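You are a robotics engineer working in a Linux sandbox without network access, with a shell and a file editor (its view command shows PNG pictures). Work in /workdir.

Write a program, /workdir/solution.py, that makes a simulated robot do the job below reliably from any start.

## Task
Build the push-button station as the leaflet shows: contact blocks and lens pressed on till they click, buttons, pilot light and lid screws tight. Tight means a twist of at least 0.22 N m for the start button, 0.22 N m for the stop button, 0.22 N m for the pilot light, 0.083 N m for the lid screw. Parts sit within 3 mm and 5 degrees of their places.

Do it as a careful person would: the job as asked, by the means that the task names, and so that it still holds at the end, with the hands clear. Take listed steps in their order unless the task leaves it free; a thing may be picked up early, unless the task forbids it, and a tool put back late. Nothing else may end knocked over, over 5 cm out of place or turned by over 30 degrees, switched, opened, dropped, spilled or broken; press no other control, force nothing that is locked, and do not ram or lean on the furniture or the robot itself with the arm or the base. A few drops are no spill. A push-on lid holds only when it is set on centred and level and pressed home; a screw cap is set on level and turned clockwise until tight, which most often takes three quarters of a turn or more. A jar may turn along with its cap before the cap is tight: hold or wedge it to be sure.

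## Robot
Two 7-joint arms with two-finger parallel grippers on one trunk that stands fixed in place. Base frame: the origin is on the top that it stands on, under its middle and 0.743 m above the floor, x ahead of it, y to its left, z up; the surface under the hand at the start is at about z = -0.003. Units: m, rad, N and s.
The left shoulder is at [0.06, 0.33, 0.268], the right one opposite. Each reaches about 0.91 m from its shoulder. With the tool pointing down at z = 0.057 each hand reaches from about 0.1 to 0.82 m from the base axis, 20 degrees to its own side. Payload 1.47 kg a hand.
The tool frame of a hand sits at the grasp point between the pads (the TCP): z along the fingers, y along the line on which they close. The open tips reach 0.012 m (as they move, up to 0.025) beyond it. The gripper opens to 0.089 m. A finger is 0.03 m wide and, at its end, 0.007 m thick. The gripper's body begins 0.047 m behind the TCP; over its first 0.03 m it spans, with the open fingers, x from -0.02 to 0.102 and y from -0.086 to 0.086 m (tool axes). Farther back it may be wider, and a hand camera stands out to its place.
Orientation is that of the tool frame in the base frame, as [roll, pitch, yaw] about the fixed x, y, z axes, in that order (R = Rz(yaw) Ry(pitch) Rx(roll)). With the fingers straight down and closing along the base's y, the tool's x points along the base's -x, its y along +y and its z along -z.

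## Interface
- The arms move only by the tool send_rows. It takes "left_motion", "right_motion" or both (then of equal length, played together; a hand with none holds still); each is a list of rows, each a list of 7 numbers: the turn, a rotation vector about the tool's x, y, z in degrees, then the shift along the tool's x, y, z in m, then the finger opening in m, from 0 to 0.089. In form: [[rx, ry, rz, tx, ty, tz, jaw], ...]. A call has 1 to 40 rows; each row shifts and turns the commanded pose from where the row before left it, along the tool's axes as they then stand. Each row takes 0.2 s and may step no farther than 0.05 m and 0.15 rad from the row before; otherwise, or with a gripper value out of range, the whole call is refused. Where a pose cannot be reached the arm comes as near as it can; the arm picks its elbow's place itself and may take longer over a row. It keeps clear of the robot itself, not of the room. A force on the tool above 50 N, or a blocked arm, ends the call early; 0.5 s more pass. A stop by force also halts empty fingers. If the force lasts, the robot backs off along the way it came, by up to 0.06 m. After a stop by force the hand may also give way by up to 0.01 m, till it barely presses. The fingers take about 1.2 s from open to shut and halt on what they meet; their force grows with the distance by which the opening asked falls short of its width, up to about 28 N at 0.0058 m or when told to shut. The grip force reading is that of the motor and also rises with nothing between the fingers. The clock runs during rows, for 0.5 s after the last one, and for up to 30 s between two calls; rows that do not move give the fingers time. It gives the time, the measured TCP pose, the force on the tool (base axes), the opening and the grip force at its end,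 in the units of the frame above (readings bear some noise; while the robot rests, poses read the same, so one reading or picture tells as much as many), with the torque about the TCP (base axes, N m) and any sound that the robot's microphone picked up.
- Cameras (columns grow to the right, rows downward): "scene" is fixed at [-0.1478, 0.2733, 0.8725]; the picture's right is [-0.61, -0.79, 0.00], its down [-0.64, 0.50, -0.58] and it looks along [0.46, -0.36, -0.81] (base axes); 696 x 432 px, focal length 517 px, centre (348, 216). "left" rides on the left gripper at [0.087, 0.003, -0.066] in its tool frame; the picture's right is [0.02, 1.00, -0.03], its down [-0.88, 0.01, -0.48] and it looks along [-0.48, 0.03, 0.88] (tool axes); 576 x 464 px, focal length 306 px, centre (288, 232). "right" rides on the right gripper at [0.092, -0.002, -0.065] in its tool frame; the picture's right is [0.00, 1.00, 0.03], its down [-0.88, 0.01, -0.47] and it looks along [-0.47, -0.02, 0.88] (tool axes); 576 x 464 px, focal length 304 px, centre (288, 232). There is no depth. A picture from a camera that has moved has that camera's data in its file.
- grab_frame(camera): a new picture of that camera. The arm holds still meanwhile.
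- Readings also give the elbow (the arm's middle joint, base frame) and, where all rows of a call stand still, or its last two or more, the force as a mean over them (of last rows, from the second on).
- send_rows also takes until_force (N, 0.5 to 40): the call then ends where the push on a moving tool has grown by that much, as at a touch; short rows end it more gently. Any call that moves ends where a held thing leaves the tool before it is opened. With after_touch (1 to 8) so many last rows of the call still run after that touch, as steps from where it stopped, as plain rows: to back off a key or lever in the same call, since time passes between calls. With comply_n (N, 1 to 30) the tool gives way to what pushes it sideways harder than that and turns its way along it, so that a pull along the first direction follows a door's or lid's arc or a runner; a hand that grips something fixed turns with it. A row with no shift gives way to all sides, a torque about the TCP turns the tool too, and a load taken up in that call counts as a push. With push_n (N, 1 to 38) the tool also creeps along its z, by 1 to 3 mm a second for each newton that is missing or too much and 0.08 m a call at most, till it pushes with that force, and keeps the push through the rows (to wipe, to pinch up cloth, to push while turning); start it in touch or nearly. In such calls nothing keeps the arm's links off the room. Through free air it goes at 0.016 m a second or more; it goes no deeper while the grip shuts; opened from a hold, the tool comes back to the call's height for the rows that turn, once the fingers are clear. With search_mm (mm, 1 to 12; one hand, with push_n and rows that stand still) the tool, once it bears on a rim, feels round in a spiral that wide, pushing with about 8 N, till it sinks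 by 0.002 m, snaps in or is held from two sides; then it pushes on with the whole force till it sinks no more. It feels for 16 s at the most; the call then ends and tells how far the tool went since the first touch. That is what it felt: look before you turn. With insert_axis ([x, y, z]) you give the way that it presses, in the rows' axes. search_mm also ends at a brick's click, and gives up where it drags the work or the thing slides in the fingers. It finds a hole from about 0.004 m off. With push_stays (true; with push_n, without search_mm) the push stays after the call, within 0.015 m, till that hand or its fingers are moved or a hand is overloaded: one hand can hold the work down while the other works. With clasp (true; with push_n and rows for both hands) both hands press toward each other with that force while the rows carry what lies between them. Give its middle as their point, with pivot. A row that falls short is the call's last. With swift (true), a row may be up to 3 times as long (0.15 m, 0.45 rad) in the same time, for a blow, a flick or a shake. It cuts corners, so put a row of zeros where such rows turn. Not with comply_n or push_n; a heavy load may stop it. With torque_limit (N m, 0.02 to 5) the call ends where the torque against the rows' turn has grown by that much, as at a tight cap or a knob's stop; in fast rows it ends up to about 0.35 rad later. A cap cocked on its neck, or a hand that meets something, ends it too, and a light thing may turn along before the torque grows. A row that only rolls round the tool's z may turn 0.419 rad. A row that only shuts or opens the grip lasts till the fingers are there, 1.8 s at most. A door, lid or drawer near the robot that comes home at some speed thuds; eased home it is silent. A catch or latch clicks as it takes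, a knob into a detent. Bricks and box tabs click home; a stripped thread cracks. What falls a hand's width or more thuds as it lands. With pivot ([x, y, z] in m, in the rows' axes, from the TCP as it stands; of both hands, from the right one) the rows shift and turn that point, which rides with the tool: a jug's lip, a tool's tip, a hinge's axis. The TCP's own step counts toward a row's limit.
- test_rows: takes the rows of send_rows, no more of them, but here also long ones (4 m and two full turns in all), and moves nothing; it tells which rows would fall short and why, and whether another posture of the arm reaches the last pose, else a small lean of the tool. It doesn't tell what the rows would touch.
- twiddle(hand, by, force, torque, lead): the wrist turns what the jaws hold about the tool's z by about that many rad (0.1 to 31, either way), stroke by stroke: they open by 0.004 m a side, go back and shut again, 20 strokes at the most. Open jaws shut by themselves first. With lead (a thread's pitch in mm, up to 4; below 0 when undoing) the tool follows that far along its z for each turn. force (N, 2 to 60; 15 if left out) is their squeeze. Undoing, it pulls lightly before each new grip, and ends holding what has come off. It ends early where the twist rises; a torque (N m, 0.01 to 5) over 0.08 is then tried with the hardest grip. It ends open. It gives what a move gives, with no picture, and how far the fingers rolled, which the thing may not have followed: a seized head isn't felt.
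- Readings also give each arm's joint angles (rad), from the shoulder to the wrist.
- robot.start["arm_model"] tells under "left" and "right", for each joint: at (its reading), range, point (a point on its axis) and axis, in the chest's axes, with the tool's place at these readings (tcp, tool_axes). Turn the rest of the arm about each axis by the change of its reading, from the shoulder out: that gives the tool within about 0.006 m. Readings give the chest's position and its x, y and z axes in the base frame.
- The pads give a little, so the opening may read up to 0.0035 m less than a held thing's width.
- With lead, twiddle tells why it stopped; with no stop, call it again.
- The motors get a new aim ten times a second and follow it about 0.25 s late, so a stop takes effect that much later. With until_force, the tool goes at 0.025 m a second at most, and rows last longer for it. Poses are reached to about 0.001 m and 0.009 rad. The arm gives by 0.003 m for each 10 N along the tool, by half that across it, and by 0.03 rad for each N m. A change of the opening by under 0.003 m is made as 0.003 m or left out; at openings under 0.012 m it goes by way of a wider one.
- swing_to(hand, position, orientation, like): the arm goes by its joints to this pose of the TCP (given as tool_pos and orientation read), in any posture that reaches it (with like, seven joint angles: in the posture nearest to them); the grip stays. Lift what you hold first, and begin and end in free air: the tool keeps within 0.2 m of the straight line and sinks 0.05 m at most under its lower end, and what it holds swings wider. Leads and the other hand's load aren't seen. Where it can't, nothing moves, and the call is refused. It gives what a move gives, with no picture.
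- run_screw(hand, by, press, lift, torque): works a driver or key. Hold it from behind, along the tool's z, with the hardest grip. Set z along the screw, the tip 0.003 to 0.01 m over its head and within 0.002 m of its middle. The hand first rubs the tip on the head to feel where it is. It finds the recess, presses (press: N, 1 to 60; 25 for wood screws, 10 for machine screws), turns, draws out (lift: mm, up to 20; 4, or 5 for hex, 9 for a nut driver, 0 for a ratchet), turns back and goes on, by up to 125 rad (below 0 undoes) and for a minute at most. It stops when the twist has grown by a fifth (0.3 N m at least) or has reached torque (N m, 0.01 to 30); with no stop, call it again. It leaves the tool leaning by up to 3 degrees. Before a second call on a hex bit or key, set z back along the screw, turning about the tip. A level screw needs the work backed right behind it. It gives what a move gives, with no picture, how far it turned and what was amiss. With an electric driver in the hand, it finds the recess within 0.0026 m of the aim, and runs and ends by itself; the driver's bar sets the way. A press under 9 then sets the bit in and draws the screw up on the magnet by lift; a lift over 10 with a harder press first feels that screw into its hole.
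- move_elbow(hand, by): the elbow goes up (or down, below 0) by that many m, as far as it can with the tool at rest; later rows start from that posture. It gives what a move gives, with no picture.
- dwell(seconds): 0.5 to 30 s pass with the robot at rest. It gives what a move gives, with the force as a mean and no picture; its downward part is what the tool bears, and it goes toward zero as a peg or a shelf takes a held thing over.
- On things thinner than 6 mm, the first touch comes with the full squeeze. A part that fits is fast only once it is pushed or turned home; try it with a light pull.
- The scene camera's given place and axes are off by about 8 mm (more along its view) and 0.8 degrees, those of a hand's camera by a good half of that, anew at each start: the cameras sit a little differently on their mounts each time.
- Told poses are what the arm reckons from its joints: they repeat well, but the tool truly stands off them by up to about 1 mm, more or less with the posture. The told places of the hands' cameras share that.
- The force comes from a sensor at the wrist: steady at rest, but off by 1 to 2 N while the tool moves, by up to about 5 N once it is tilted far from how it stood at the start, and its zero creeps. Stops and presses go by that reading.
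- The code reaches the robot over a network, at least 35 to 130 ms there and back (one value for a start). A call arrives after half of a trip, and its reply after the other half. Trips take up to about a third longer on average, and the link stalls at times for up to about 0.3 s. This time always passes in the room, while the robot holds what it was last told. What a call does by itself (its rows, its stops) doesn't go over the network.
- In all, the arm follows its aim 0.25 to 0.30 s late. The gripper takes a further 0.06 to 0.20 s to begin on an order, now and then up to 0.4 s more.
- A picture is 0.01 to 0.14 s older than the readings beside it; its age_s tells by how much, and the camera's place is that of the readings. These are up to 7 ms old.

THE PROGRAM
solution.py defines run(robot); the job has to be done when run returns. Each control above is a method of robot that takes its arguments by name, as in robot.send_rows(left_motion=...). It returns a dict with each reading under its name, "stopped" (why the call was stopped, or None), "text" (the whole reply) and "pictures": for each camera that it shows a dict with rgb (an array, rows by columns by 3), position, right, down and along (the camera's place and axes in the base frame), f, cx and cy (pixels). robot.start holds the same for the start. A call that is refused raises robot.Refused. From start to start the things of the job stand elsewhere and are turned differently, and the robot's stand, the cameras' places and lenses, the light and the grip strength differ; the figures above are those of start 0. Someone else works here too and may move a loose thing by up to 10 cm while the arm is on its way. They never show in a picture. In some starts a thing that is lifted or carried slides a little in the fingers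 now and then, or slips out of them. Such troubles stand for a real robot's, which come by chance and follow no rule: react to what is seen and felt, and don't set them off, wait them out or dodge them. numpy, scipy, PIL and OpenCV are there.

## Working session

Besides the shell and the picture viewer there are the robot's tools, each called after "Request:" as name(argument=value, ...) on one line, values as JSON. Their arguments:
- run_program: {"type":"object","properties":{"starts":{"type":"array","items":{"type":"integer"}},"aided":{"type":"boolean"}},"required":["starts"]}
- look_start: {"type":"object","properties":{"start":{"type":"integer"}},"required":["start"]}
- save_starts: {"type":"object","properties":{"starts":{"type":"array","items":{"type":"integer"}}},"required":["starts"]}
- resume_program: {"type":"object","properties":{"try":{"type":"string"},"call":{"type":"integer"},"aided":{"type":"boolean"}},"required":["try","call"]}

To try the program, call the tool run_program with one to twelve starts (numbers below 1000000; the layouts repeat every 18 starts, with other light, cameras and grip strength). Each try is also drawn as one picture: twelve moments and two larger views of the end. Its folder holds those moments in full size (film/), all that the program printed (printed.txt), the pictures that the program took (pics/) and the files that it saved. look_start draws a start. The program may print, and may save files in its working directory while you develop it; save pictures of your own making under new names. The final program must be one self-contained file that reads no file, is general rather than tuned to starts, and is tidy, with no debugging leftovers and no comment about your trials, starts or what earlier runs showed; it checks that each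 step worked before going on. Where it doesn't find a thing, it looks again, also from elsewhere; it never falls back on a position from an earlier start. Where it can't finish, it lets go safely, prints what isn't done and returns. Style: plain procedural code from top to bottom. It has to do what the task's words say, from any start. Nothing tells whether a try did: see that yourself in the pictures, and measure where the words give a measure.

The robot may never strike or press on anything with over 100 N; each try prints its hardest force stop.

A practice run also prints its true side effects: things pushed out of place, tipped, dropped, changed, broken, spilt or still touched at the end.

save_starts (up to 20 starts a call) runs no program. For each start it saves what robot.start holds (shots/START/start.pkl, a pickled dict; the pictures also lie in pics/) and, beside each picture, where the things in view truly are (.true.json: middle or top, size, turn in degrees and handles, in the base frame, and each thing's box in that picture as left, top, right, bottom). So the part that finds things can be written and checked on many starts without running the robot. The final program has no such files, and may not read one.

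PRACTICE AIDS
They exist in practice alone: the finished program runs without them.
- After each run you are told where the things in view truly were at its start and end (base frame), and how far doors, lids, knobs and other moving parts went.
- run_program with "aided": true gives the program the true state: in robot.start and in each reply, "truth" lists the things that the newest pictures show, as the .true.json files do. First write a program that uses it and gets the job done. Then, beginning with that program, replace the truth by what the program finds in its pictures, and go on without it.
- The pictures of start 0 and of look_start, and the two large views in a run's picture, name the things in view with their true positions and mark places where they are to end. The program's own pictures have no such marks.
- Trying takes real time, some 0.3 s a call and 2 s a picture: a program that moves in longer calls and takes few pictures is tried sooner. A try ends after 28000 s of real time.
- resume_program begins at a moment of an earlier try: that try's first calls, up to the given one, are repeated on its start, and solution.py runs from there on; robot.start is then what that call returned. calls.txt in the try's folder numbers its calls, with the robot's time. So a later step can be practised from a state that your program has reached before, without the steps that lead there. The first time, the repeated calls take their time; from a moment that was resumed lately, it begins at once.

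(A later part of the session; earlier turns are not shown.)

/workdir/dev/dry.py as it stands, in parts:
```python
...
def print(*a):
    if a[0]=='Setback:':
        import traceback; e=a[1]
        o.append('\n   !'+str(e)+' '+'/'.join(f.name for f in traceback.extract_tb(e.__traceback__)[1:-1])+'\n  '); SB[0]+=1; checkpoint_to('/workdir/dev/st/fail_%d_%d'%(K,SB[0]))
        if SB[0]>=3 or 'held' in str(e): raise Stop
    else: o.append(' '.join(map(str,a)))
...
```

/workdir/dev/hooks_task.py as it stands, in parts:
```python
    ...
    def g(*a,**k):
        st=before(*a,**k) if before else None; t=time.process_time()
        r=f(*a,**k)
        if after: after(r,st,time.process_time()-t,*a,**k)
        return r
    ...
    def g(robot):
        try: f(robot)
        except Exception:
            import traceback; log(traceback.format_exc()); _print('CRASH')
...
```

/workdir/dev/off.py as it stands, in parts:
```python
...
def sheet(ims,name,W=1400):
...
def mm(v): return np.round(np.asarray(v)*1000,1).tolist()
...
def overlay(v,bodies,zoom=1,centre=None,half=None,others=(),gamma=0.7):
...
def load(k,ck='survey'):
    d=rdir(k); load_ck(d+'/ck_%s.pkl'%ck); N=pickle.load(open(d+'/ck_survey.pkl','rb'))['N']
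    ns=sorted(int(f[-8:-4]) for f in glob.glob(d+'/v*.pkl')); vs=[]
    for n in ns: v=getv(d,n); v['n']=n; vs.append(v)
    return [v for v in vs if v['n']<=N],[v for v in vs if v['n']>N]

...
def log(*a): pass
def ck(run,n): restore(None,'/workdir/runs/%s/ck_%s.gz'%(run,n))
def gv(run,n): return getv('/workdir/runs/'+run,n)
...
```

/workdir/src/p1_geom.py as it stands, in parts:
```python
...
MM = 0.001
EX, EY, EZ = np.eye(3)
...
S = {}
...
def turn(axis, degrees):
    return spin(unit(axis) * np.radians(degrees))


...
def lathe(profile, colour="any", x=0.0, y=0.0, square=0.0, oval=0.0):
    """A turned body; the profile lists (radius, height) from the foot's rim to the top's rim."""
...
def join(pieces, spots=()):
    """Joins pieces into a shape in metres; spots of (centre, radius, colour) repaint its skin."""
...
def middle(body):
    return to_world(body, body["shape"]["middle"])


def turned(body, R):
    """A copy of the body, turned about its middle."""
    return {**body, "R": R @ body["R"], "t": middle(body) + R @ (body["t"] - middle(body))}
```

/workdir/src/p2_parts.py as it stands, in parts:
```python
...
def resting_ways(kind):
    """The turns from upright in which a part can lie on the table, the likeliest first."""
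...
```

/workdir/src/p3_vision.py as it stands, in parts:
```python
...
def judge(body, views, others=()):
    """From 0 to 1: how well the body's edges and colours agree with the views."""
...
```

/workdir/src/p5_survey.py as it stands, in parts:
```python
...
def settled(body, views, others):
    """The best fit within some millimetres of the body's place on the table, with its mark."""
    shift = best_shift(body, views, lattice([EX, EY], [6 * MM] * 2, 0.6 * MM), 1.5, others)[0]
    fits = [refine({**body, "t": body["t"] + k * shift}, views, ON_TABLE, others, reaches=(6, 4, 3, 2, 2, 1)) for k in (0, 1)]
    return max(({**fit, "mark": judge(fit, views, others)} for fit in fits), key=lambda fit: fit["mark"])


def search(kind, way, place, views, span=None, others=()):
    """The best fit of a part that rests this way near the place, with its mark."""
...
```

```bash
cd /workdir && sed -n 95,519p src/p5_survey.py
```

```text
    return marks.get(kind.split()[0], kind.split()[0])


def likely_places(kind, way, views, allowed):
    """Where patches of the kind's colour and size show in the views."""
    body = resting(kind, way, np.zeros(3))
    shape = body["shape"]
    marked = (shape["colour"] == COLOURS.index(main_colour(kind))) & ((shape["normal"] @ way.T)[:, 2] > 0.5)
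    top = to_world(body, shape["skin"][marked] if marked.any() else shape["skin"])
    colours = {"white": ("white", "bright", "bright")}.get(main_colour(kind), [main_colour(kind)])
    votes = colour_votes(views, colours, np.median(top[:, 2]))
    if kind == "screw":
        votes *= 1 - 0.5 * colour_votes(views, ["table"], np.median(top[:, 2]))
        votes = (votes - cv2.morphologyEx(votes, cv2.MORPH_OPEN, disc(5))) * ~foot_plates()
    votes *= allowed
    width = max(0.7 * np.sqrt(top[:, :2].var(0).sum()) / CELL, 1.5)
    soft = cv2.GaussianBlur(votes, (0, 0), width)
    halo = cv2.GaussianBlur(votes, (0, 0), 2.5 * width)
    peaks = (soft == cv2.dilate(soft, disc(int(width)))) & (soft > 0.1) & (halo < 0.75 * soft)
    return cell_points(middle(body)[2])[peaks][np.argsort(-(soft - 1.7 * halo)[peaks])]


def handle_places(views):
    """Where the screwdriver's colours show one over the other, above a wooden stand."""
    votes = sum(colour_votes(views, [colour], S["table"] + z) for colour, z in (("wood", 0.035), ("black", 0.165), ("red", 0.2)))
    votes = cv2.GaussianBlur(votes, (0, 0), 3) * open_ground()
    peaks = (votes == cv2.dilate(votes, disc(25))) & (votes > 0.8)
    return cell_points()[peaks][np.argsort(-votes[peaks])]


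def settled(body, views, others):
    """The best fit within some millimetres of the body's place on the table, with its mark."""
    shift = best_shift(body, views, lattice([EX, EY], [6 * MM] * 2, 0.6 * MM), 1.5, others)[0]
    fits = [refine({**body, "t": body["t"] + k * shift}, views, ON_TABLE, others, reaches=(6, 4, 3, 2, 2, 1)) for k in (0, 1)]
    return max(({**fit, "mark": judge(fit, views, others)} for fit in fits), key=lambda fit: fit["mark"])


def search(kind, way, place, views, span=None, others=()):
    """The best fit of a part that rests this way near the place, with its mark."""
    size = norm(np.ptp(S["shapes"][kind]["cloud"], axis=0))
    span = span or 0.006 + 0.15 * size
    shifts = lattice([EX, EY], [span] * 2, max(span / 9, 1.2 * MM))
    trials = []
    for yaw in np.arange(0, 1 if is_round(kind) and abs(way[2, 2]) > 0.99 else 360, 4 if size > 0.1 else 12):
        body = resting(kind, turn(EZ, yaw) @ way, place)
        shift, score = best_shift(body, views, shifts, 2.0, others)
        trials.append((score, {**body, "t": body["t"] + shift}))
    scores = np.array([score for score, _ in trials])
    peaks = np.flatnonzero((scores >= np.roll(scores, 1)) & (scores >= np.roll(scores, -1)))
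    fits = [refine(trials[k][1], views, ON_TABLE, others) for k in peaks[np.argsort(-scores[peaks])][:4]]
    if kind == "screw":
        fits += [turned(fit, turn(EZ, 180)) for fit in fits[:2]]
    fits = [settled(fit, views, others) if size > 0.1 or kind == "screw" else fit for fit in fits]
    return max(({**fit, "mark": judge(fit, views, others)} for fit in fits), key=lambda fit: fit["mark"])


def tracked(body, views, others):
    """The best fit of a large part that may have been pushed some way, from coarse to fine."""
    for span, sway in ((0.11, 10), (0.05, 4), (0.02, 1.5), (0.008, 0.6)):
        shifts = lattice([EX, EY], [span] * 2, span / 12.5)
        trials = [turned(body, turn(EZ, k * sway)) for k in range(-4, 5)]
        body, (shift, _) = max(((trial, best_shift(trial, views, shifts, 2.0, others)) for trial in trials), key=lambda pair: pair[1][1])
        body["t"] += shift
    return settled(body, views, others)


def is_large(kind):
    return kind in ("base", "lid", "box")


def convincing(fit):
    return fit["mark"] > (0.2 if fit["kind"] == "base" else 0.26)


def overlap(a, b):
    """The larger share of either body's outline points that lie within the other."""
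    return max(inside(one["shape"], to_body(one, to_world(two, two["shape"]["cloud"][::5])), 1.5 * MM).mean()
               for one, two in ((a, b), (b, a)))


def face_down(body, views):
    """Whether the body is a plate whose lettering ought to show and does not."""
    strip = to_world(body, (lattice([EX, EY], [11, 2.5], 0.7) + vec(0, -24, 4)) * MM)
    contrasts = [np.log(sample(view["soft"], project(view, strip)).mean(1) + 6).std() * norm(view["c"] - body["t"])
                 for view in views if unblocked(view, strip).all()]
    return family(body["kind"]) == "plate" and body["R"][2, 2] > 0.7 and np.median(contrasts or 1) < 0.018


def rated(fit, views):
    """The fit with its merit, which is its mark less what other things right beside it make doubtful."""
    if face_down(fit, views):
        fit = {**fit, "t": to_world(fit, 4 * MM * EZ), "R": fit["R"] @ turn(EY, 180)}
    return {**fit, "merit": fit["mark"] * (0.2 + 0.8 * surround(fit, views, "table") ** 2)}


def sightings(kind, ways, views, allowed, most):
    """Fits of this kind at the likeliest places that no other part takes, the best first."""
    found, allowed = [], allowed & (cv2.dilate(footprints(placed()), disc(2)) == 0)
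    for way in ways:
        for place in likely_places(kind, way, views, allowed)[:most]:
            near = views_of(place, views, 3)
            if near:
                found.append(rated(search(kind, way, place, near), near))
    distinct = []
    for fit in sorted(found, key=lambda fit: -fit["merit"]):
        if all(overlap(fit, other) < 0.4 for other in distinct + placed()):
            distinct.append(fit)
    return distinct


def filled(mask):
    """The cells within the outline of the mask."""
    cells = np.zeros(MAP_SIZE[::-1], np.uint8)
    return cv2.fillConvexPoly(cells, cv2.convexHull(cv2.findNonZero(np.uint8(mask))), 1) if mask.any() else cells


def table_top():
    return filled(S["top"]) > 0


def open_ground():
    """The table top within reach, but for the robot's feet and the leaflet."""
    points, covered = cell_points()[..., :2], (S["height"] > 0) & table_top()
    leaflet = opened(covered & (points @ S["wall"][0][:2] > S["wall"][1] - 0.3), 35)
    leaflet = cv2.dilate(cv2.dilate(leaflet, disc(17)) & opened(covered, 12), disc(7))
    return (cv2.erode(filled(S["top"]), disc(8)) > leaflet) & (from_columns(points) > 0.065) & (from_columns(points) < 0.88)


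def find_parts(views):
    """Takes the parts that the views leave no doubt about; the colourful ones come first."""
    allowed = open_ground()
    kinds = {part["kind"] for part in S["parts"] if part["t"] is None} - {"driver"}
    for kind in sorted(kinds, key=lambda kind: (main_colour(kind) not in HUES, is_round(kind), kind)):
        wanted = [part for part in S["parts"] if part["kind"] == kind and part["t"] is None]
        for part, fit in zip(wanted, sightings(kind, resting_ways(kind)[:1], views, allowed, 16 if kind == "screw" else 8)):
            if fit["merit"] > max(0.26, 0.85 * fit["mark"] * (family(kind) in ("plate", "screw"))):
                part.update(fit)


def footprints(parts):
    mask = np.zeros(MAP_SIZE[::-1], np.uint8)
    for part in parts:
        cells = np.int32(cell_of(to_world(part, part["shape"]["cloud"]))[::-1]).T.copy()
        cv2.fillConvexPoly(mask, cv2.convexHull(cells), 1)
    return mask


def opened(mask, cells):
    return cv2.morphologyEx(np.uint8(mask), cv2.MORPH_OPEN, disc(cells))


def map_fixtures():
    """Points on all that stands on the table but the parts: stands, the screwdriver, the leaflet and the robot."""
    parts, points = footprints(part for part in placed() if part is not S["driver"]), cell_points()
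    standing, from_wall = (S["height"] > 0.006) & table_top(), S["wall"][1] - points @ S["wall"][0]
    cores = opened(standing & (cv2.dilate(parts, disc(4)) == 0), 3)
    height = S["height"] * standing * cv2.dilate(cores, disc(4)) * (cv2.dilate(parts, disc(1)) == 0)
    S["height"][(height == 0) & (cv2.dilate(parts, disc(8)) > 0)] = 0
    handle = cv2.dilate(opened(S["aloft"] & (height > 0.03), 3), disc(2)) > 0
    low = (cv2.dilate(np.uint8(handle), disc(22)) == 0) & S["wooden"]
    height[low] = np.minimum(height[low], 0.025)
    height[handle] = np.maximum(height[handle], 0.23)
    if "stand" in S:
        around = norm((points - S["stand"])[..., :2]) < 0.07
        height[around] = np.minimum(height[around], 0.075)
    leaflet = opened((height > 0) & (from_wall > 0) & (from_wall < 0.3), 35)
    if leaflet.any():
        foot = np.percentile(from_wall[leaflet > 0], 99.5) + 0.006
        face = (cv2.dilate(leaflet, disc(18)) > 0) & (from_wall < foot)
        height[face] = np.minimum(S["height"] * (height > 0), 2.4 * (foot - from_wall))[face]
    for hand in HANDS:
        out = (points - shoulder(hand))[..., :2]
        height[np.abs(out).max(-1) < 0.08] = 0.003 * (height > 0)[np.abs(out).max(-1) < 0.08]
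        height[norm(out) < 0.066] = 0.02
        height[norm(out) < 0.056] = LAYERS[-1]
    height[norm(points) < 0.056] = LAYERS[-1]
    clouds = []
    for low, high in zip(LAYERS, LAYERS[1:]):
        above = np.uint8(height > low + MM)
        outer = (above > cv2.erode(above, disc(2))) | (above > 0) & (height < high + MM)
        gap = 2 if low < 0.06 else 4
        clouds.append(points[::gap, ::gap][outer[::gap, ::gap]] + EZ * (S["table"] + high - 2 * MM))
    S["fixtures"], S["taken"] = np.vstack(clouds), (height > 0) | ~table_top()


# ---------------------------------------------------------------- looking around

def snap(hand):
    """A picture from the hand. It hangs free for that, so its force and twist readings are the sensor's zero."""
    picture = S["robot"].grab_frame(camera=hand)["pictures"][hand]
    S["unloaded"][hand], S["untwisted"] = reading(hand, "force"), reading(hand, "wrist_torque")[2]
    return make_view(picture, hand, tool(hand), float(reading(hand, "width")))


def camera_pose(hand, target, distance, R):
    """The tool pose with these axes whose camera has the target in its middle."""
    place, along = S["camera"][hand]
    return target - R @ (place + distance * along), R


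def learn_tint(hand, views):
    """The table's tint in this hand's camera, from the ground between the shoulders and the hands."""
    points = cell_points(S["table"])[S["home"]][::20]
    seen = np.vstack([sample(tones(view), project(view, points[unblocked(view, points)]))[:, :2] for view in views])
    tint = np.median(seen, 0)
    for radius in (0.15, 0.08, 0.06):
        tint = np.median(seen[norm(seen - tint) < max(radius, np.percentile(norm(seen - tint), 10))], 0)
    S["tint"][hand] = tint


def begin(robot):
    S.update(robot=robot, last=robot.start, scale=1.0, table=-0.005, working="left", camera={}, aim={},
             tint={}, level={}, jaw={hand: OPEN for hand in HANDS}, mount={hand: np.zeros(6) for hand in HANDS},
             wall=(EX, 0.55), shapes=kit_shapes(), height=np.full(MAP_SIZE[::-1], LAYERS[-1], np.float32),
             aloft=np.ones(MAP_SIZE[::-1], bool), brace=None, heard="", avoid=[], shaken=False,
             unloaded={hand: np.zeros(3) for hand in HANDS})
    S["in a row"], S["steps"] = 0, [[{"kind": kind, "seat": vec(*seat)} for kind, *seat in step] for step in STEPS]
    S["base"], S["driver"] = {"kind": "base"}, {"kind": "driver"}
    S["parts"] = [S["base"], *sum(S["steps"], []), S["driver"]]
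    for part in S["parts"]:
        part.update(shape=S["shapes"][part["kind"]], t=None)
    S["in vain"] = {kind: [] for kind in S["shapes"]}
    load_arms(robot.start)
    corners, S["resting"] = [], {hand: spine(hand, reading(hand, "joint angles")) for hand in HANDS}
    for hand in HANDS:
        picture, (p, R) = robot.start["pictures"][hand], tool(hand)
        S["camera"][hand] = ((picture["position"] - p) @ R, picture["along"] @ R)
        corners += [shoulder(hand) * [1, 0.6, 0] + 0.04 * EX, 0.75 * p]
    S["ahead"] = (tool("left")[0] + tool("right")[0]) / 2
    home = cv2.convexHull(np.int32(cell_of(np.array(corners))[::-1]).T.copy())
    S["home"] = cv2.fillConvexPoly(np.zeros(MAP_SIZE[::-1], np.uint8), home, 1) > 0
    S["fixtures"] = lattice([EX, EY], [0.6, 0.8], 0.03) + vec(0.5, 0, 0.25)


def look_around(hand):
    """Pictures all round from near the hand's start; they also show how its camera sits."""
    p, R = tool(hand)
    out = (p - shoulder(hand)) * [1, 1, 0]
    move(hand, vec(*p[:2], max(p[2], 0.36)))
    place, views = vec(*(shoulder(hand) + unit(out) * min(norm(out), 0.36))[:2], 0.36), []
    side = -np.sign(wrist_roll(hand))
    for roll, jaw in ((135, OPEN), (45, 0.05), (-45, 0.015), (-135, OPEN)):
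        S["jaw"][hand] = jaw
        move(hand, place, pointing_down(heading(out) + side * roll))
        views.append(snap(hand))
    rough_mount(hand, views)
    for view in views:
        set_mount(view, S["mount"][hand])
    learn_tint(hand, views)
    return views


def view_from(hand, target, distance, leans, azimuths=range(0, 360, 30)):
    """A picture with the target in its middle, from the easiest of these poses; None if there is none."""
    choices = [(azimuth, lean) for azimuth in azimuths for lean in leans]
    poses = [camera_pose(hand, target, distance, pointing_down(*choice)) for choice in choices]
    q, cost = postures(hand, poses)
    cost += [0.04 * abs(lean - leans[0]) + 0.2 * norm(rotvec(R.T @ tool(hand)[1])) for (_, lean), (_, R) in zip(choices, poses)]
    cloud = obstacles(coarse=True)
    for k in np.argsort(cost)[:np.isfinite(cost).sum()]:
        points = spine(hand, q[k])
        if min(path_clearance(hand, *zip(poses[k]), cloud), arm_clearance(points, cloud), self_clearance(hand, points) - 0.02) > 0.02:
            work_with(hand)
            return snap(hand) if fly(hand, *poses[k]) else None
    return None


def close_ups(hand, target, distance, leans=(0, 14, -10, 28), count=3):
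    """Pictures of the target from all round."""
    sector = 360 // count
    views = [view_from(hand, target, distance, leans, range(first, first + sector - 30, 20)) for first in range(0, 360, sector)]
    return [view for view in views if view]


def nearest_hand(point):
    return min(HANDS, key=lambda hand: norm(point - shoulder(hand)))


def sweep(offset):
    """Pictures straight down on the table, in rows along the wall."""
    normal, distance = S["wall"]
    along = np.cross(EZ, normal)
    centre = S["ahead"] @ along
    spots = [normal * (distance - back - offset) + along * (centre + side + offset) + 0.41 * EZ
             for side in (0.42, 0.21, 0, -0.21, -0.42) for back in (0.26, 0.5)]
    views, top = [], table_top()
    for hand in sorted(HANDS, key=lambda hand: hand != S["working"]):
        for spot in spots:
            if nearest_hand(spot) == hand and top[cell_of(spot)]:
                views.append(view_from(hand, spot, 0, (28, 14, 0)))
    return [view for view in views if view]


def calibrate(views):
    """Finds the lid and the base, and from them the kit's scale, the table's height and the cameras' seats."""
    base, (lid,) = S["base"], S["steps"][2]
    base["t"] = lid["t"] = None
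    fits = []
    for S["scale"] in (0.95, 1.0, 1.05):
        fits += [(fit["mark"], S["scale"], fit) for fit in sightings("lid", [np.eye(3)], views, open_ground(), 2)]
    need(fits, "the lid was not found")
    _, S["scale"], fit = max(fits, key=lambda entry: entry[0])
    lid.update(fit)
    fine_mount(nearest_hand(lid["t"]), views, [lid], (6, 4, 3, 2, 2, 1))
    S["table"] = lid["t"][2]
    fits = sightings("base", [np.eye(3)], views, open_ground(), 3)
    need(fits, "the base was not found")
    base.update(fits[0])
    map_fixtures()
    scales = []
    for hand in sorted(HANDS, key=lambda hand: hand != nearest_hand(lid["t"])):
        near = min((lid, base), key=lambda part: norm(part["t"] - shoulder(hand)) + 0.25 * (part is base))
        close = close_ups(hand, middle(near), 0.2) or close_ups(hand, middle(near), 0.33, (28, -14, 42))
        need(close, "there is no view of the station")
        views += close
        for _ in range(2):
            fit = search(near["kind"], np.eye(3), middle(near), close)
            if fit["mark"] > judge(near, close):
                near.update(fit)
            fine_mount(hand, views, [base, lid])
        need(judge(near, close) > 0.25, f"the {near['kind']} was not found")
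        S["table"] = S["level"][hand] = near["t"][2]
        scales += [S["scale"]] * len(close) * (2 if near is lid else 1)
    S["scale"] = np.mean(scales)
    base["t"][2] = lid["t"][2] = S["table"]


def propped(fit, views, others):
    """Fits near this one in which the part lies on or against something."""
    tips = [np.eye(3)] + [turn(turn(EZ, k) @ np.cross(EZ, fit["R"][:, 1] + 0.01 * EX), 14) for k in range(0, 360, 90)]
    found = []
    for tip in tips[:1 if is_round(fit["kind"]) else 5]:
        body = refine(turned({**fit, "t": fit["t"] + 5 * MM * EZ}, tip), views, LOOSE, others, reaches=(12, 10, 8, 6, 4, 3, 2, 2))
        tilted = angle_between(body["R"][2], fit["R"][2]) > 3.5 and (fit["kind"] == "driver" or not is_round(fit["kind"]))
        if to_world(body, body["shape"]["cloud"])[:, 2].min() - S["table"] > (-2.5 if tilted else 2.5) * MM:
            found.append({**body, "mark": judge(body, views, others) - 0.1})
    return found


def inspect(kind, place):
    """The best fit, in close-ups, of a part of this kind near the place; None if there is no view of it."""
    hand, distance = nearest_hand(place), 0.24 if is_large(kind) or kind == "driver" else 0.17
    views = close_ups(hand, place, distance) or close_ups(hand, place, distance + 0.1, (14, 28, -14, 42))
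    others = [part for part in placed() if norm(middle(part) - place) < 0.12]
    near, fits = norm((cell_points() - place)[..., :2]) < 0.03, []
    for k, way in enumerate(resting_ways(kind)[:4] if views else []):
        fit = search(kind, way, [*likely_places(kind, way, views, near), place][0], views, others=others)
        fits += [{**fit, "mark": fit["mark"] - 0.02 * k} for fit in [fit] + propped(fit, views, others)]
    return rated(max(fits, key=lambda fit: fit["mark"]), views) if fits else None


def pick_out(part, views, allowed):
    """Checks the likeliest sightings of the part from near by and takes the best, if it convinces.
    Places that were checked in vain before fall back in the queue."""
    kind, fits = part["kind"], []
    found = [fit for fit in sightings(kind, resting_ways(kind), views, allowed, 16 if kind == "screw" else 6) if fit["merit"] > 0.06]
    found.sort(key=lambda fit: -fit["merit"] * 0.4 ** sum(norm(middle(fit) - place) < 0.015 for place in S["in vain"][kind]))
    for sighting in found[:3]:
        if all(fit["merit"] < 0.3 and fit["mark"] < 0.5 for fit in fits):
            fit = inspect(kind, middle(sighting))
            if fit and (fit["mark"] > 0.45 or fit["merit"] > 0.22 if kind == "screw" else fit["mark"] > 0.3):
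                fits += [fit] if all(overlap(fit, other) < 0.4 for other in placed()) else []
            else:
                S["in vain"][kind].append(middle(sighting))
    if fits:
        part.update(max(fits, key=lambda fit: fit["mark"] + fit["merit"]))
        map_fixtures()


def look_near(part, hint):
    """Looks for a part on the table round the place where it was last seen."""
    place = vec(*hint[:2], S["table"])
    near = norm(cell_points(S["table"]) - place) < 0.25
    pick_out(part, close_ups(nearest_hand(place), place, 0.3, (14, 28, 0, -14)), open_ground() & near)


def look_on_station(part):
    """Looks for a part that has come to lie in the base or on the lid."""
    base, kind, fits = S["base"], part["kind"], []
    views, over = close_ups(nearest_hand(base["t"]), middle(base), 0.2), cv2.dilate(footprints([base]), disc(8)) > 0
    others = [base] + [other for other in placed() if other.get("seated")]
    for level in np.array((4, 11, 24, 37) if base["kind"] == "base" else (59, 62)) * MM * S["scale"]:
        lowered = [{**view, "c": view["c"] - level * EZ} for view in views]
        for way in resting_ways(kind)[:4]:
            for place in likely_places(kind, way, lowered, over)[:3]:
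                fit = search(kind, way, place, lowered, others=[{**other, "t": other["t"] - level * EZ} for other in others])
                fit["t"] = fit["t"] + level * EZ
                fits.append({**fit, "mark": judge(fit, views, others)})
    for fit in sorted(fits, key=lambda fit: -fit["mark"])[:4]:
        fits += [{**tipped, "mark": tipped["mark"] + 0.07} for tipped in propped(fit, views, others)]
    fits = [fit for fit in fits if fit["mark"] > 0.36 and all(overlap(fit, other) < 0.3 for other in others[1:])]
    if fits:
        part.update(rated(max(fits, key=lambda fit: fit["mark"]), views))


def look_for(part):
    """Finds a part whose place is not known."""
    for offset in (0.04, -0.06):
        if part["t"] is None:
            pick_out(part, sweep(offset), open_ground())
        if part["t"] is None and part is not S["base"]:
            look_on_station(part)
    need(part["t"] is not None, f"the {part['kind']} was not found")


def survey():
    """Finds the wall, the fixtures and the parts."""
    views = look_around("left") + look_around("right")
    find_wall(views)
    park("right")
    for offset in (0, 0.08, -0.08):
        views += sweep(offset)
        find_wall(views)
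        for view in views:
            carve(view)
        S["wooden"] = cv2.dilate(opened(colour_votes(views, ["wood"], S["table"] + 0.01) > 0.6, 3), disc(10)) > 0
        if attempt(calibrate, views):
            break
    need(len(S["level"]) == 2, "the base and the lid were not found")
    find_parts(views)
    map_fixtures()
    for part in reversed(S["parts"][:-1]):
        if part["t"] is None:
            pick_out(part, views, open_ground())
    S["handles"] = handle_places(views)
```

```bash
cd /workdir && export OMP_NUM_THREADS=1 OPENBLAS_NUM_THREADS=1 && cat > dev/w3.py <<'E'
exec(open('/workdir/dev/off.py').read())
run='053_start74'
ck(run,1245)
print(S['scale'],S['table'],mm(S['base']['t']))
for n in (1233,1241,1245,1249,1260,1266):
    t=pickle.load(open('/workdir/runs/%s/t%04d.pkl'%(run,n),'rb'))
    print(n,[(mm(x['centre']),mm(x['size']),x.get('turn') or x.get('yaw_deg') or {k:v for k,v in x.items() if k not in('centre','size','name','box')}) for x in t if 'lid screw' in x['name']])
ims=[]
for n,c in ((1233,(.382,-.102,.006)),(1241,(.382,-.102,.006)),(1245,(.382,-.102,.006)),(1249,(.382,-.102,.006)),(1260,(.222,-.093,.104))):
    ims.append(overlay(gv(run,n),[],5,c,40))
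sheet(ims,'a',1200)
E
python3 dev/w3.py; grep -h "inhand screw" runs/05[23]*/log.txt | sort -t'[' -k2 -n | head -12;  grep -h "inhand screw" runs/05[23]*/log.txt | wc -l
```

```text
1.0366060543422757 -0.0005470618851038065 [234.4, 4.0, -0.8]
1233 []
1241 []
1245 []
1249 []
1260 []
1266 []
   # inhand screw [-5.4, 0.1, 1.0] [-0.0, 0.2, -0.0] 0.47
   # inhand screw [-2.9, -0.0, 0.9] [0.0, -0.2, 0.0] 0.48
   # inhand screw [-2.5, -0.1, 0.4] [-0.0, -0.0, -0.0] 0.3
   # inhand screw [-2.4, -0.1, 0.8] [-0.0, -0.1, -0.0] 0.59
   # inhand screw [-2.1, 0.1, 0.7] [-0.0, -0.2, -0.0] 0.56
   # inhand screw [-2.0, 0.0, 0.3] [-0.0, -0.0, -0.0] 0.6
   # inhand screw [-2.0, 0.0, 0.3] [-0.0, -0.2, -0.0] 0.49
   # inhand screw [-1.9, -0.0, 0.7] [0.0, -0.1, 0.0] 0.64
   # inhand screw [-1.7, 0.0, 0.3] [-0.0, -0.1, -0.0] 0.27
   # inhand screw [-1.4, -0.0, 0.3] [0.0, 0.4, 0.0] 0.53
   # inhand screw [-1.4, -0.0, 0.5] [-0.0, -0.1, -0.0] 0.37
   # inhand screw [-1.4, -0.1, 0.3] [-0.0, -0.0, 0.0] 0.34
60
```

View /workdir/v/a.png

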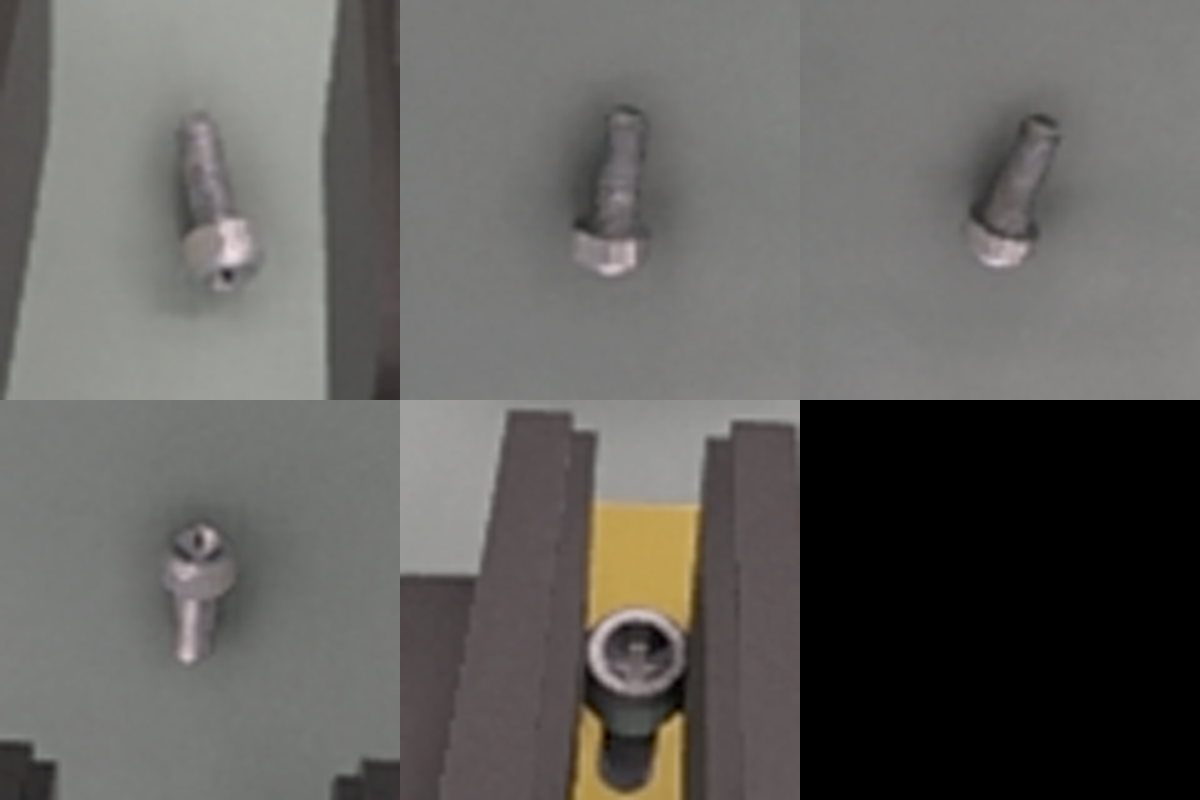

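```bash
cd /workdir && export OMP_NUM_THREADS=1 OPENBLAS_NUM_THREADS=1 && sed -n 63,68p src/p2_parts.py && grep -n "def judge" -A32 src/p3_vision.py && cat > dev/w3.py <<'E'
exec(open('/workdir/dev/off.py').read())
run='053_start74'
ck(run,1245)
part=[p for p in S['parts'] if p['kind']=='screw' and not p.get('seated')][0]
ims=[]
for n in (1233,1241,1245,1249):
    v=gv(run,n)
    f=settled(part,[v],[]); r=settled(turned(part,turn(EZ,180)),[v],[])
    print(n,mm(middle(f)),round(f['mark'],2),mm(middle(r)),round(r['mark'],2))
    ims.append(overlay(v,[f],5,middle(f),30)); ims.append(overlay(v,[r],5,middle(f),30))
part.update(f)
v=gv(run,1260)
R0=v['tool'][1] if 'tool' in v else None
print(v.keys())
pv=pickle.load(open('/workdir/runs/%s/v1249.pkl'%run,'rb'))[2]
p1=np.array([375.3,-91.0,24.6])*MM
off,axes=(part['t']-p1)@pv[1],pv[1].T@part['R']; off[1]=0
p,R=pickle.load(open('/workdir/runs/%s/v1260.pkl'%run,'rb'))[2]
b={**part,'t':p+R@off,'R':np.eye(3)}
for d in (0,2,4,5.5):
    bb={**b,'t':b['t']-d*MM*EZ}
    print(d,judge(bb,[v]))
    ims.append(overlay(v,[bb],5,middle(b),30))
sheet(ims,'a',1200)
E
python3 dev/w3.py
```

```text
                                          lathe([(19, 31.8), (19, 40.8), (13.6, 45.1), (1, 47.6)], "red")),
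              "lens": join([lathe([(12, 0), (12, 11), (9.1, 13.2), (1, 15)], "amber")]),
              "screw": join([lathe([(1.5, 0), (2.2, 1), (2.2, 14)], "metal"),
                             lathe([(4.6, 14), (4.6, 16.6), (3, 17.6)], "metal")])}
    shapes.update({f"{colour} block": block_shape(colour) for colour in ("green", "red", "white", "blue")})
    shapes.update({f"{colour} plate": plate_shape(colour) for colour in ("green", "red", "white")})
202:def judge(body, views, others=()):
203-    """From 0 to 1: how well the body's edges and colours agree with the views."""
204-    marks = [0.0]
205-    for view in views:
206-        weight = edge_terms(body, view, 3, others)[2]
207-        colour = colour_scores(view, skin_samples(body, view, others), np.zeros((1, 3)))[0]
208-        marks.append(weight.sum() / (len(weight) + 3) * colour)
209-    return sum(marks) / max(len(views), 1)
210-
211-
212-def surround(body, views, colour):
213-    """The share of a thin band round the body's outline that shows this colour."""
214-    shares = []
215-    for view in views:
216-        mask = np.zeros(view["rgb"].shape[:2], np.uint8)
217-        pixels = np.clip(project(view, to_world(body, body["shape"]["cloud"])), -999, 1999)
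218-        cv2.fillConvexPoly(mask, cv2.convexHull(np.int32(pixels + 0.5)), 1)
219-        band = paint(view)[cv2.dilate(mask, disc(7)) > cv2.dilate(mask, disc(4))]
220-        shares.append(np.sum(band & bit(colour) > 0) / (np.sum(band > 0) + 1))
221-    return np.mean(shares)
222-
223-
224-def best_shift(body, views, shifts, blur, others=()):
225-    """The shift after which the body agrees best with the views, and how well."""
226-    score = np.zeros(len(shifts))
227-    for view in views:
228-        points, _, normal = edge_samples(body, view, others, most=120)
229-        colour = colour_scores(view, skin_samples(body, view, others, 80), shifts)
230-        score += (edge_scores(view, points, normal, shifts, blur) + 0.3) * colour
231-    return shifts[score.argmax()], score.max()
232-
233-
234-def rough_mount(hand, views):
1233 [381.5, -104.2, 3.2] 0.44 [381.8, -103.7, 3.2] 0.34
1241 [381.2, -103.9, 3.2] 0.48 [382.3, -104.6, 3.2] 0.3
1245 [381.7, -104.3, 3.2] 0.56 [384.2, -104.3, 3.2] 0.32
1249 [381.5, -103.8, 3.2] 0.42 [381.4, -103.4, 3.2] 0.3
dict_keys(['rgb', 'hand', 'jaw', 'p', 'R', 'f', 'mid', 'told', 'fingers', 'soft', 'c', 'C'])
0 0.30300830664065603
2 0.2319456255132458
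4 0.3739825901921469
5.5 0.2574318996345981
```

View /workdir/v/a.png

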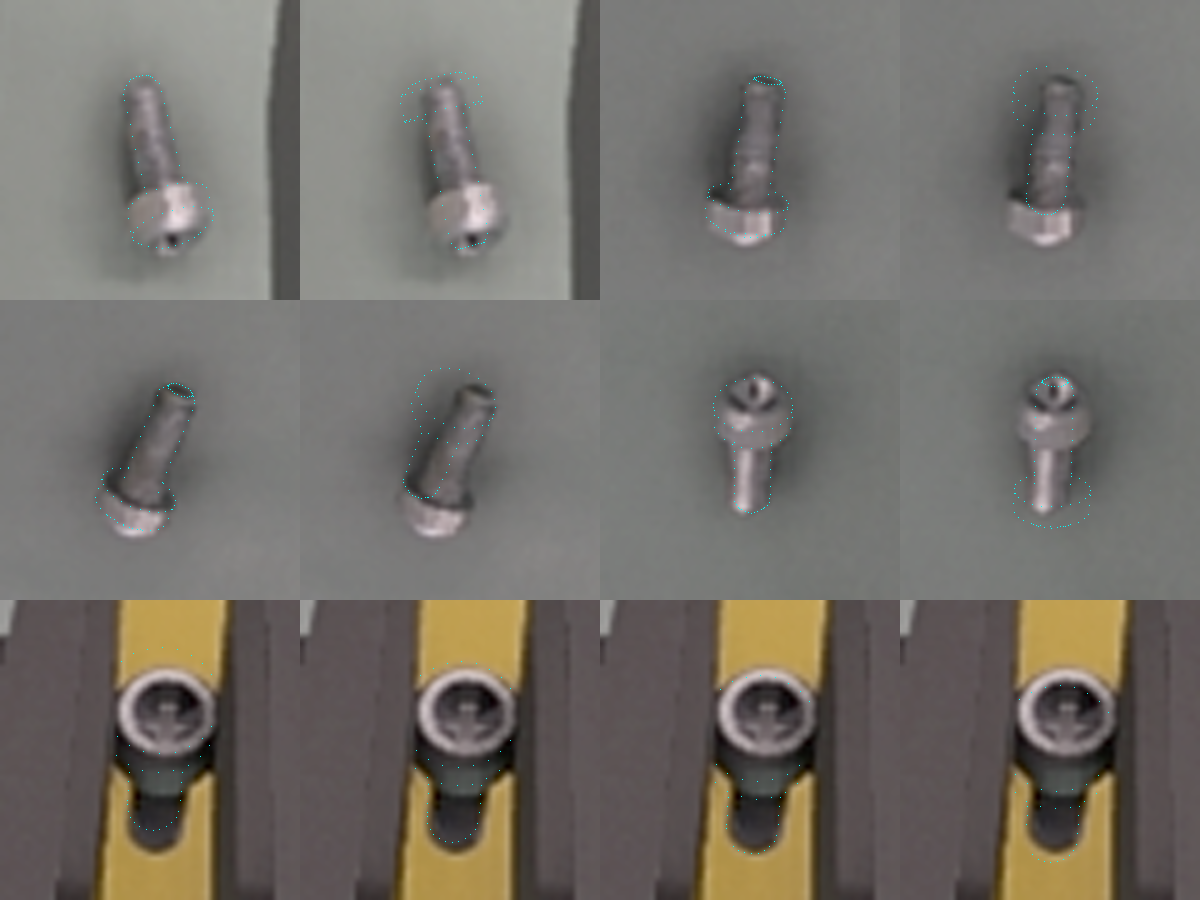

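```bash
cd /workdir && export OMP_NUM_THREADS=1 OPENBLAS_NUM_THREADS=1 && sed -n 68,109p src/p2_parts.py && python3 - <<'E'
import json,glob
for f in glob.glob('/workdir/shots/*/pics/*.true.json')[:60]:
    d=json.load(open(f)); d=d if isinstance(d,list) else d.get('things',d)
    s=[x['size'] for x in d if x['name']=='lid screw']; b=[x['size'] for x in d if 'box' in x['name']]
    if s and b: print(s[0],b[0]); 
E
cat > dev/w4.py <<'E'
exec(open('/workdir/dev/off.py').read())
import re
data=[]
for d in sorted(glob.glob('/workdir/runs/05[23]_*')):
    run=os.path.basename(d); c=None; k=0
    L=open(d+'/log.txt').read().split('\n')
    for i,l in enumerate(L):
        if l.startswith('CHECKPOINT'): c=l.split()[1]
        m=re.match(r'\s+# take screw \S+ \S+ (\[[^]]*\])',l)
        if m: place=np.array(eval(m[1]))*MM; fresh=True
        if '# refit screw' in l and fresh and 'snap' in L[i-1] and k<2:
            fresh=False; k+=1; n=int(L[i-1].split()[0])
            try: ck(run,c); v=gv(run,n)
            except Exception as e: print(run,e); continue
            S['table']=S['level'][v['hand']]
            f=search('screw',resting_ways('screw')[0],place,[v])
            data.append((run,c,n,f['t'],f['R'],f['mark']))
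print(len(data),np.round([x[-1] for x in data],2))
pickle.dump(data,open('/workdir/dev/screws.pkl','wb'))
E
time python3 dev/w4.py
```

```text
    shapes.update({f"{colour} plate": plate_shape(colour) for colour in ("green", "red", "white")})
    shapes.update({f"{colour} grommet": grommet_shape(colour) for colour in ("black", "white")})
    return shapes


def grip_faces(kind, up):
    """Where the pads may bear: the closing axis, the width, and the face's half length, foot and top."""
    flats = {"base": [(EY, 58, 30, 2, 24)], "lid": [(EY, 58.2, 30, 2, 32)],
             "block": [(EX, 11.4, 17.9, 0, 33), (EY, 35.8, 5.7, 0, 33)],
             "grommet": [(EX, 14, 11, 1, 17), (EY, 23.8, 6, 1, 17)], "plate": [(EX, 36, 20, 0, 4), (EY, 48, 17, 0, 4)]}
    rounds = {"stop button": (38, 2, 31.8, 40.8), "button": (30.8, 2, 13.9, 25.2), "lens": (24, 2, 0, 11),
              "screw": (9.3, 1.5, 14, 16.6), "driver": (32.5, 4, 146, 190)}
    if family(kind) in flats:
        return flats[family(kind)]
    axes = [turn(EZ, k)[:, 0] for k in range(0, 180, 15)] if abs(up[2]) > 0.9 else [unit(np.cross(EZ, up))]
    return [(axis, *(rounds.get(kind) or rounds[family(kind)])) for axis in axes]


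def is_round(kind):
    return family(kind) in ("button", "lens", "screw", "driver")


def resting_ways(kind):
    """The turns from upright in which a part can lie on the table, the likeliest first."""
    flat, side, over = turn(EY, 90), turn(EX, 90), turn(EY, 180)
    ways = {"block": [flat, np.eye(3), side], "screw": [turn(EY, 80)], "stop button": [turn(EY, 80), np.eye(3), over],
            "button": [np.eye(3), flat, over], "grommet": [np.eye(3), flat, side], "lens": [np.eye(3), flat, over],
            "plate": [np.eye(3), side, side.T, flat, over], "driver": [flat]}
    return ways.get(kind) or ways.get(family(kind), [np.eye(3)])


def family(kind):
    return kind.split()[-1]


def resting(kind, R, place):
    """A body of this kind with these axes that lies on the table with its middle over the place."""
    body = {"kind": kind, "shape": S["shapes"][kind], "R": R, "t": np.zeros(3)}
    foot = 0 if R[2, 2] > 0.999 else to_world(body, body["shape"]["cloud"])[:, 2].min()
    body["t"] = vec(*(place[:2] - middle(body)[:2]), S["table"] - foot)
    return body

[0.01, 0.01, 0.019] [0.216, 0.063, 0.06]
[0.01, 0.01, 0.019] [0.216, 0.063, 0.06]
[0.01, 0.01, 0.019] [0.216, 0.063, 0.06]
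[0.009, 0.009, 0.017] [0.191, 0.055, 0.053]
[0.009, 0.009, 0.017] [0.191, 0.055, 0.053]
[0.009, 0.009, 0.017] [0.191, 0.055, 0.053]
36 [0.56 0.45 0.56 0.57 0.55 0.49 0.43 0.57 0.51 0.39 0.36 0.41 0.31 0.35
 0.55 0.51 0.44 0.39 0.56 0.58 0.53 0.58 0.58 0.42 0.62 0.47 0.52 0.51
 0.7  0.41 0.45 0.54 0.   0.59 0.41 0.47]
real	0m7.786s
user	0m7.466s
sys	0m0.108s
```

```bash
cd /workdir && export OMP_NUM_THREADS=1 OPENBLAS_NUM_THREADS=1 && cat > dev/w5.py <<'E'
exec(open('/workdir/dev/off.py').read())
data=[d for d in pickle.load(open('/workdir/dev/screws.pkl','rb')) if d[-1]>.38]
V={'now':(2.2,14,4.6,16.6,3,17.6),'a':(2,14,4.5,16.6,3,17.6),'b':(2,14,4.5,17,3,18),'c':(2,14,4.5,17.3,3.6,18),'d':(2,13.5,4.5,16.8,3.6,17.8),'e':(2,14,4.3,16.8,3.6,17.8),'f':(2.2,14,4.5,17,3.6,18),'g':(2,14,4.5,16.5,2,18.2),'h':(1.85,14,4.5,17,3.6,18)}
res={k:[] for k in V}
for run,c,n,t,R,mark in data:
    ck(run,c); v=gv(run,n); S['table']=S['level'][v['hand']]
    for k,(r,l,hr,hc,dr,top) in V.items():
        sh=join([lathe([(1.5,0),(r,1),(r,l)],'metal'),lathe([(hr,l),(hr,hc),(dr,top)],'metal')]); S['shapes']['screw']=sh
        b={'kind':'screw','shape':sh,'t':t,'R':R}
        f=settled(b,[v],[]); g=settled(turned(f,turn(EZ,180)),[v],[])
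        res[k].append((f['mark'],g['mark']))
for k in V:
    a=np.array(res[k]); d=a[:,0]-a[:,1]; print(k,V[k],a.mean(0).round(3),np.sort(d)[:4].round(2))
E
python3 dev/w5.py
```

```text
now (2.2, 14, 4.6, 16.6, 3, 17.6) [0.514 0.328] [0.01 0.05 0.08 0.1 ]
a (2, 14, 4.5, 16.6, 3, 17.6) [0.523 0.329] [0.02 0.05 0.05 0.09]
b (2, 14, 4.5, 17, 3, 18) [0.53  0.331] [0.01 0.02 0.03 0.04]
c (2, 14, 4.5, 17.3, 3.6, 18) [0.522 0.316] [-0.03  0.05  0.06  0.08]
d (2, 13.5, 4.5, 16.8, 3.6, 17.8) [0.509 0.31 ] [0.05 0.05 0.06 0.07]
e (2, 14, 4.3, 16.8, 3.6, 17.8) [0.523 0.334] [-0.    0.04  0.09  0.1 ]
f (2.2, 14, 4.5, 17, 3.6, 18) [0.518 0.314] [0.05 0.06 0.07 0.11]
g (2, 14, 4.5, 16.5, 2, 18.2) [0.523 0.335] [0.03 0.06 0.06 0.08]
h (1.85, 14, 4.5, 17, 3.6, 18) [0.53  0.311] [0.   0.07 0.09 0.12]
```

```bash
cd /workdir && python3 - <<'E'
import re,glob
out=[]
for f in sorted(glob.glob('/workdir/runs/0[45]*/log.txt')):
    if f[14:17]<'046': continue
    L=open(f).read().split('\n'); seq=[]
    for i,l in enumerate(L):
        m=re.search(r'inhand screw (\[[^]]*\])',l)
        if m: seq=['s%.1f'%eval(m[1])[0]]
        m=re.search(r'# over screw (\[[^]]*\]) $',l)
        if m and 'send_rows' in L[i-1]:
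            F=eval(re.search(r' F (\[[^]]*\])',L[i-1])[1]); seq.append('%.1f%s/%.0f'%(eval(m[1])[2],'T'*('TOUCH' in L[i-1]),F[2]))
        m=re.search(r'sits screw (\w+) 1',l)
        if m: out.append(' '.join(seq)+' '+m[1][0]); seq=[]
print(' | '.join(out))
E
```

```text
s0.0 7.9/-2 T | s-1.4 7.6/-3 T | s-0.0 14.3T/-0 8.6/-0 T | s0.2 8.2/0 T | s0.2 7.9/0 T | s0.2 7.9/0 T | s0.2 10.5T/1 T | s-0.0 8.0/-0 T | s-0.0 8.4/-1 F | s0.3 8.2/-0 T | s0.1 14.7T/1 11.0T/1 T | s0.2 9.0/0 F | s0.1 8.3/-1 T | s-0.1 8.6/0 T | s0.2 9.6/2 T | s0.2 8.3/1 T | s-0.2 10.2T/1 T | s-4.2 8.9/2 F | s-0.2 7.9/-0 T | s-0.0 8.3/-2 T | s-1.5 7.9/0 T | s-0.4 8.9/2 T | s-0.0 8.8/0 T | s0.2 8.4/-0 T | s0.4 7.8/1 T | s-1.7 8.8/2 T | s0.0 14.2T/0 14.3T/0 10.5T/0 F | s-0.4 8.7/3 T | s-0.0 7.7/1 T | s-1.6 8.5/-0 T | s0.1 7.6/1 T | s-0.2 14.3T/-0 6.9/-1 T | s-1.5 8.7/-1 T | s0.1 8.1/-0 T | s-0.3 8.4/0 T | s-0.2 7.6/0 F | s-0.4 8.7/3 T | s-1.4 8.4/3 T | s-1.9 8.0/-4 T | s0.2 9.6/2 T | s-2.0 8.1/-1 T | s-0.0 9.0/1 T | s-0.1 8.6/0 T | s-0.1 8.6/0 T | s0.1 14.5T/0 14.5T/1 11.0T/1 T | s-2.1 8.5/2 T | s-2.9 8.5/-1 T | s-0.1 8.0/-0 T | s-0.1 7.5/1 T | s-0.2 7.5/0 T | s-2.5 15.8/0 7.7/0 T | s-0.1 8.1/0 T | s-0.0 8.2/-1 T | s-0.3 8.5/-0 F | s0.3 7.1/-1 T | s-0.3 8.1/-1 T | s-0.3 8.7/1 T | s0.3 7.6/1 F | s0.0 10.1T/0 F | s-5.4 8.6/2 F | s0.1 16.4T/0 8.1/-0 T | s-1.4 8.6/1 T | s-0.3 14.3T/1 7.8/2 F | s-1.7 13.0T/3 9.1/5 T | s-0.1 8.3/-0 F | s-2.4 8.2/-0 T | s-2.0 8.2/-3 T | s-0.2 7.9/1 T | s-0.1 7.7/-1 T | s-1.4 17.0T/2 8.0/1 T
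```

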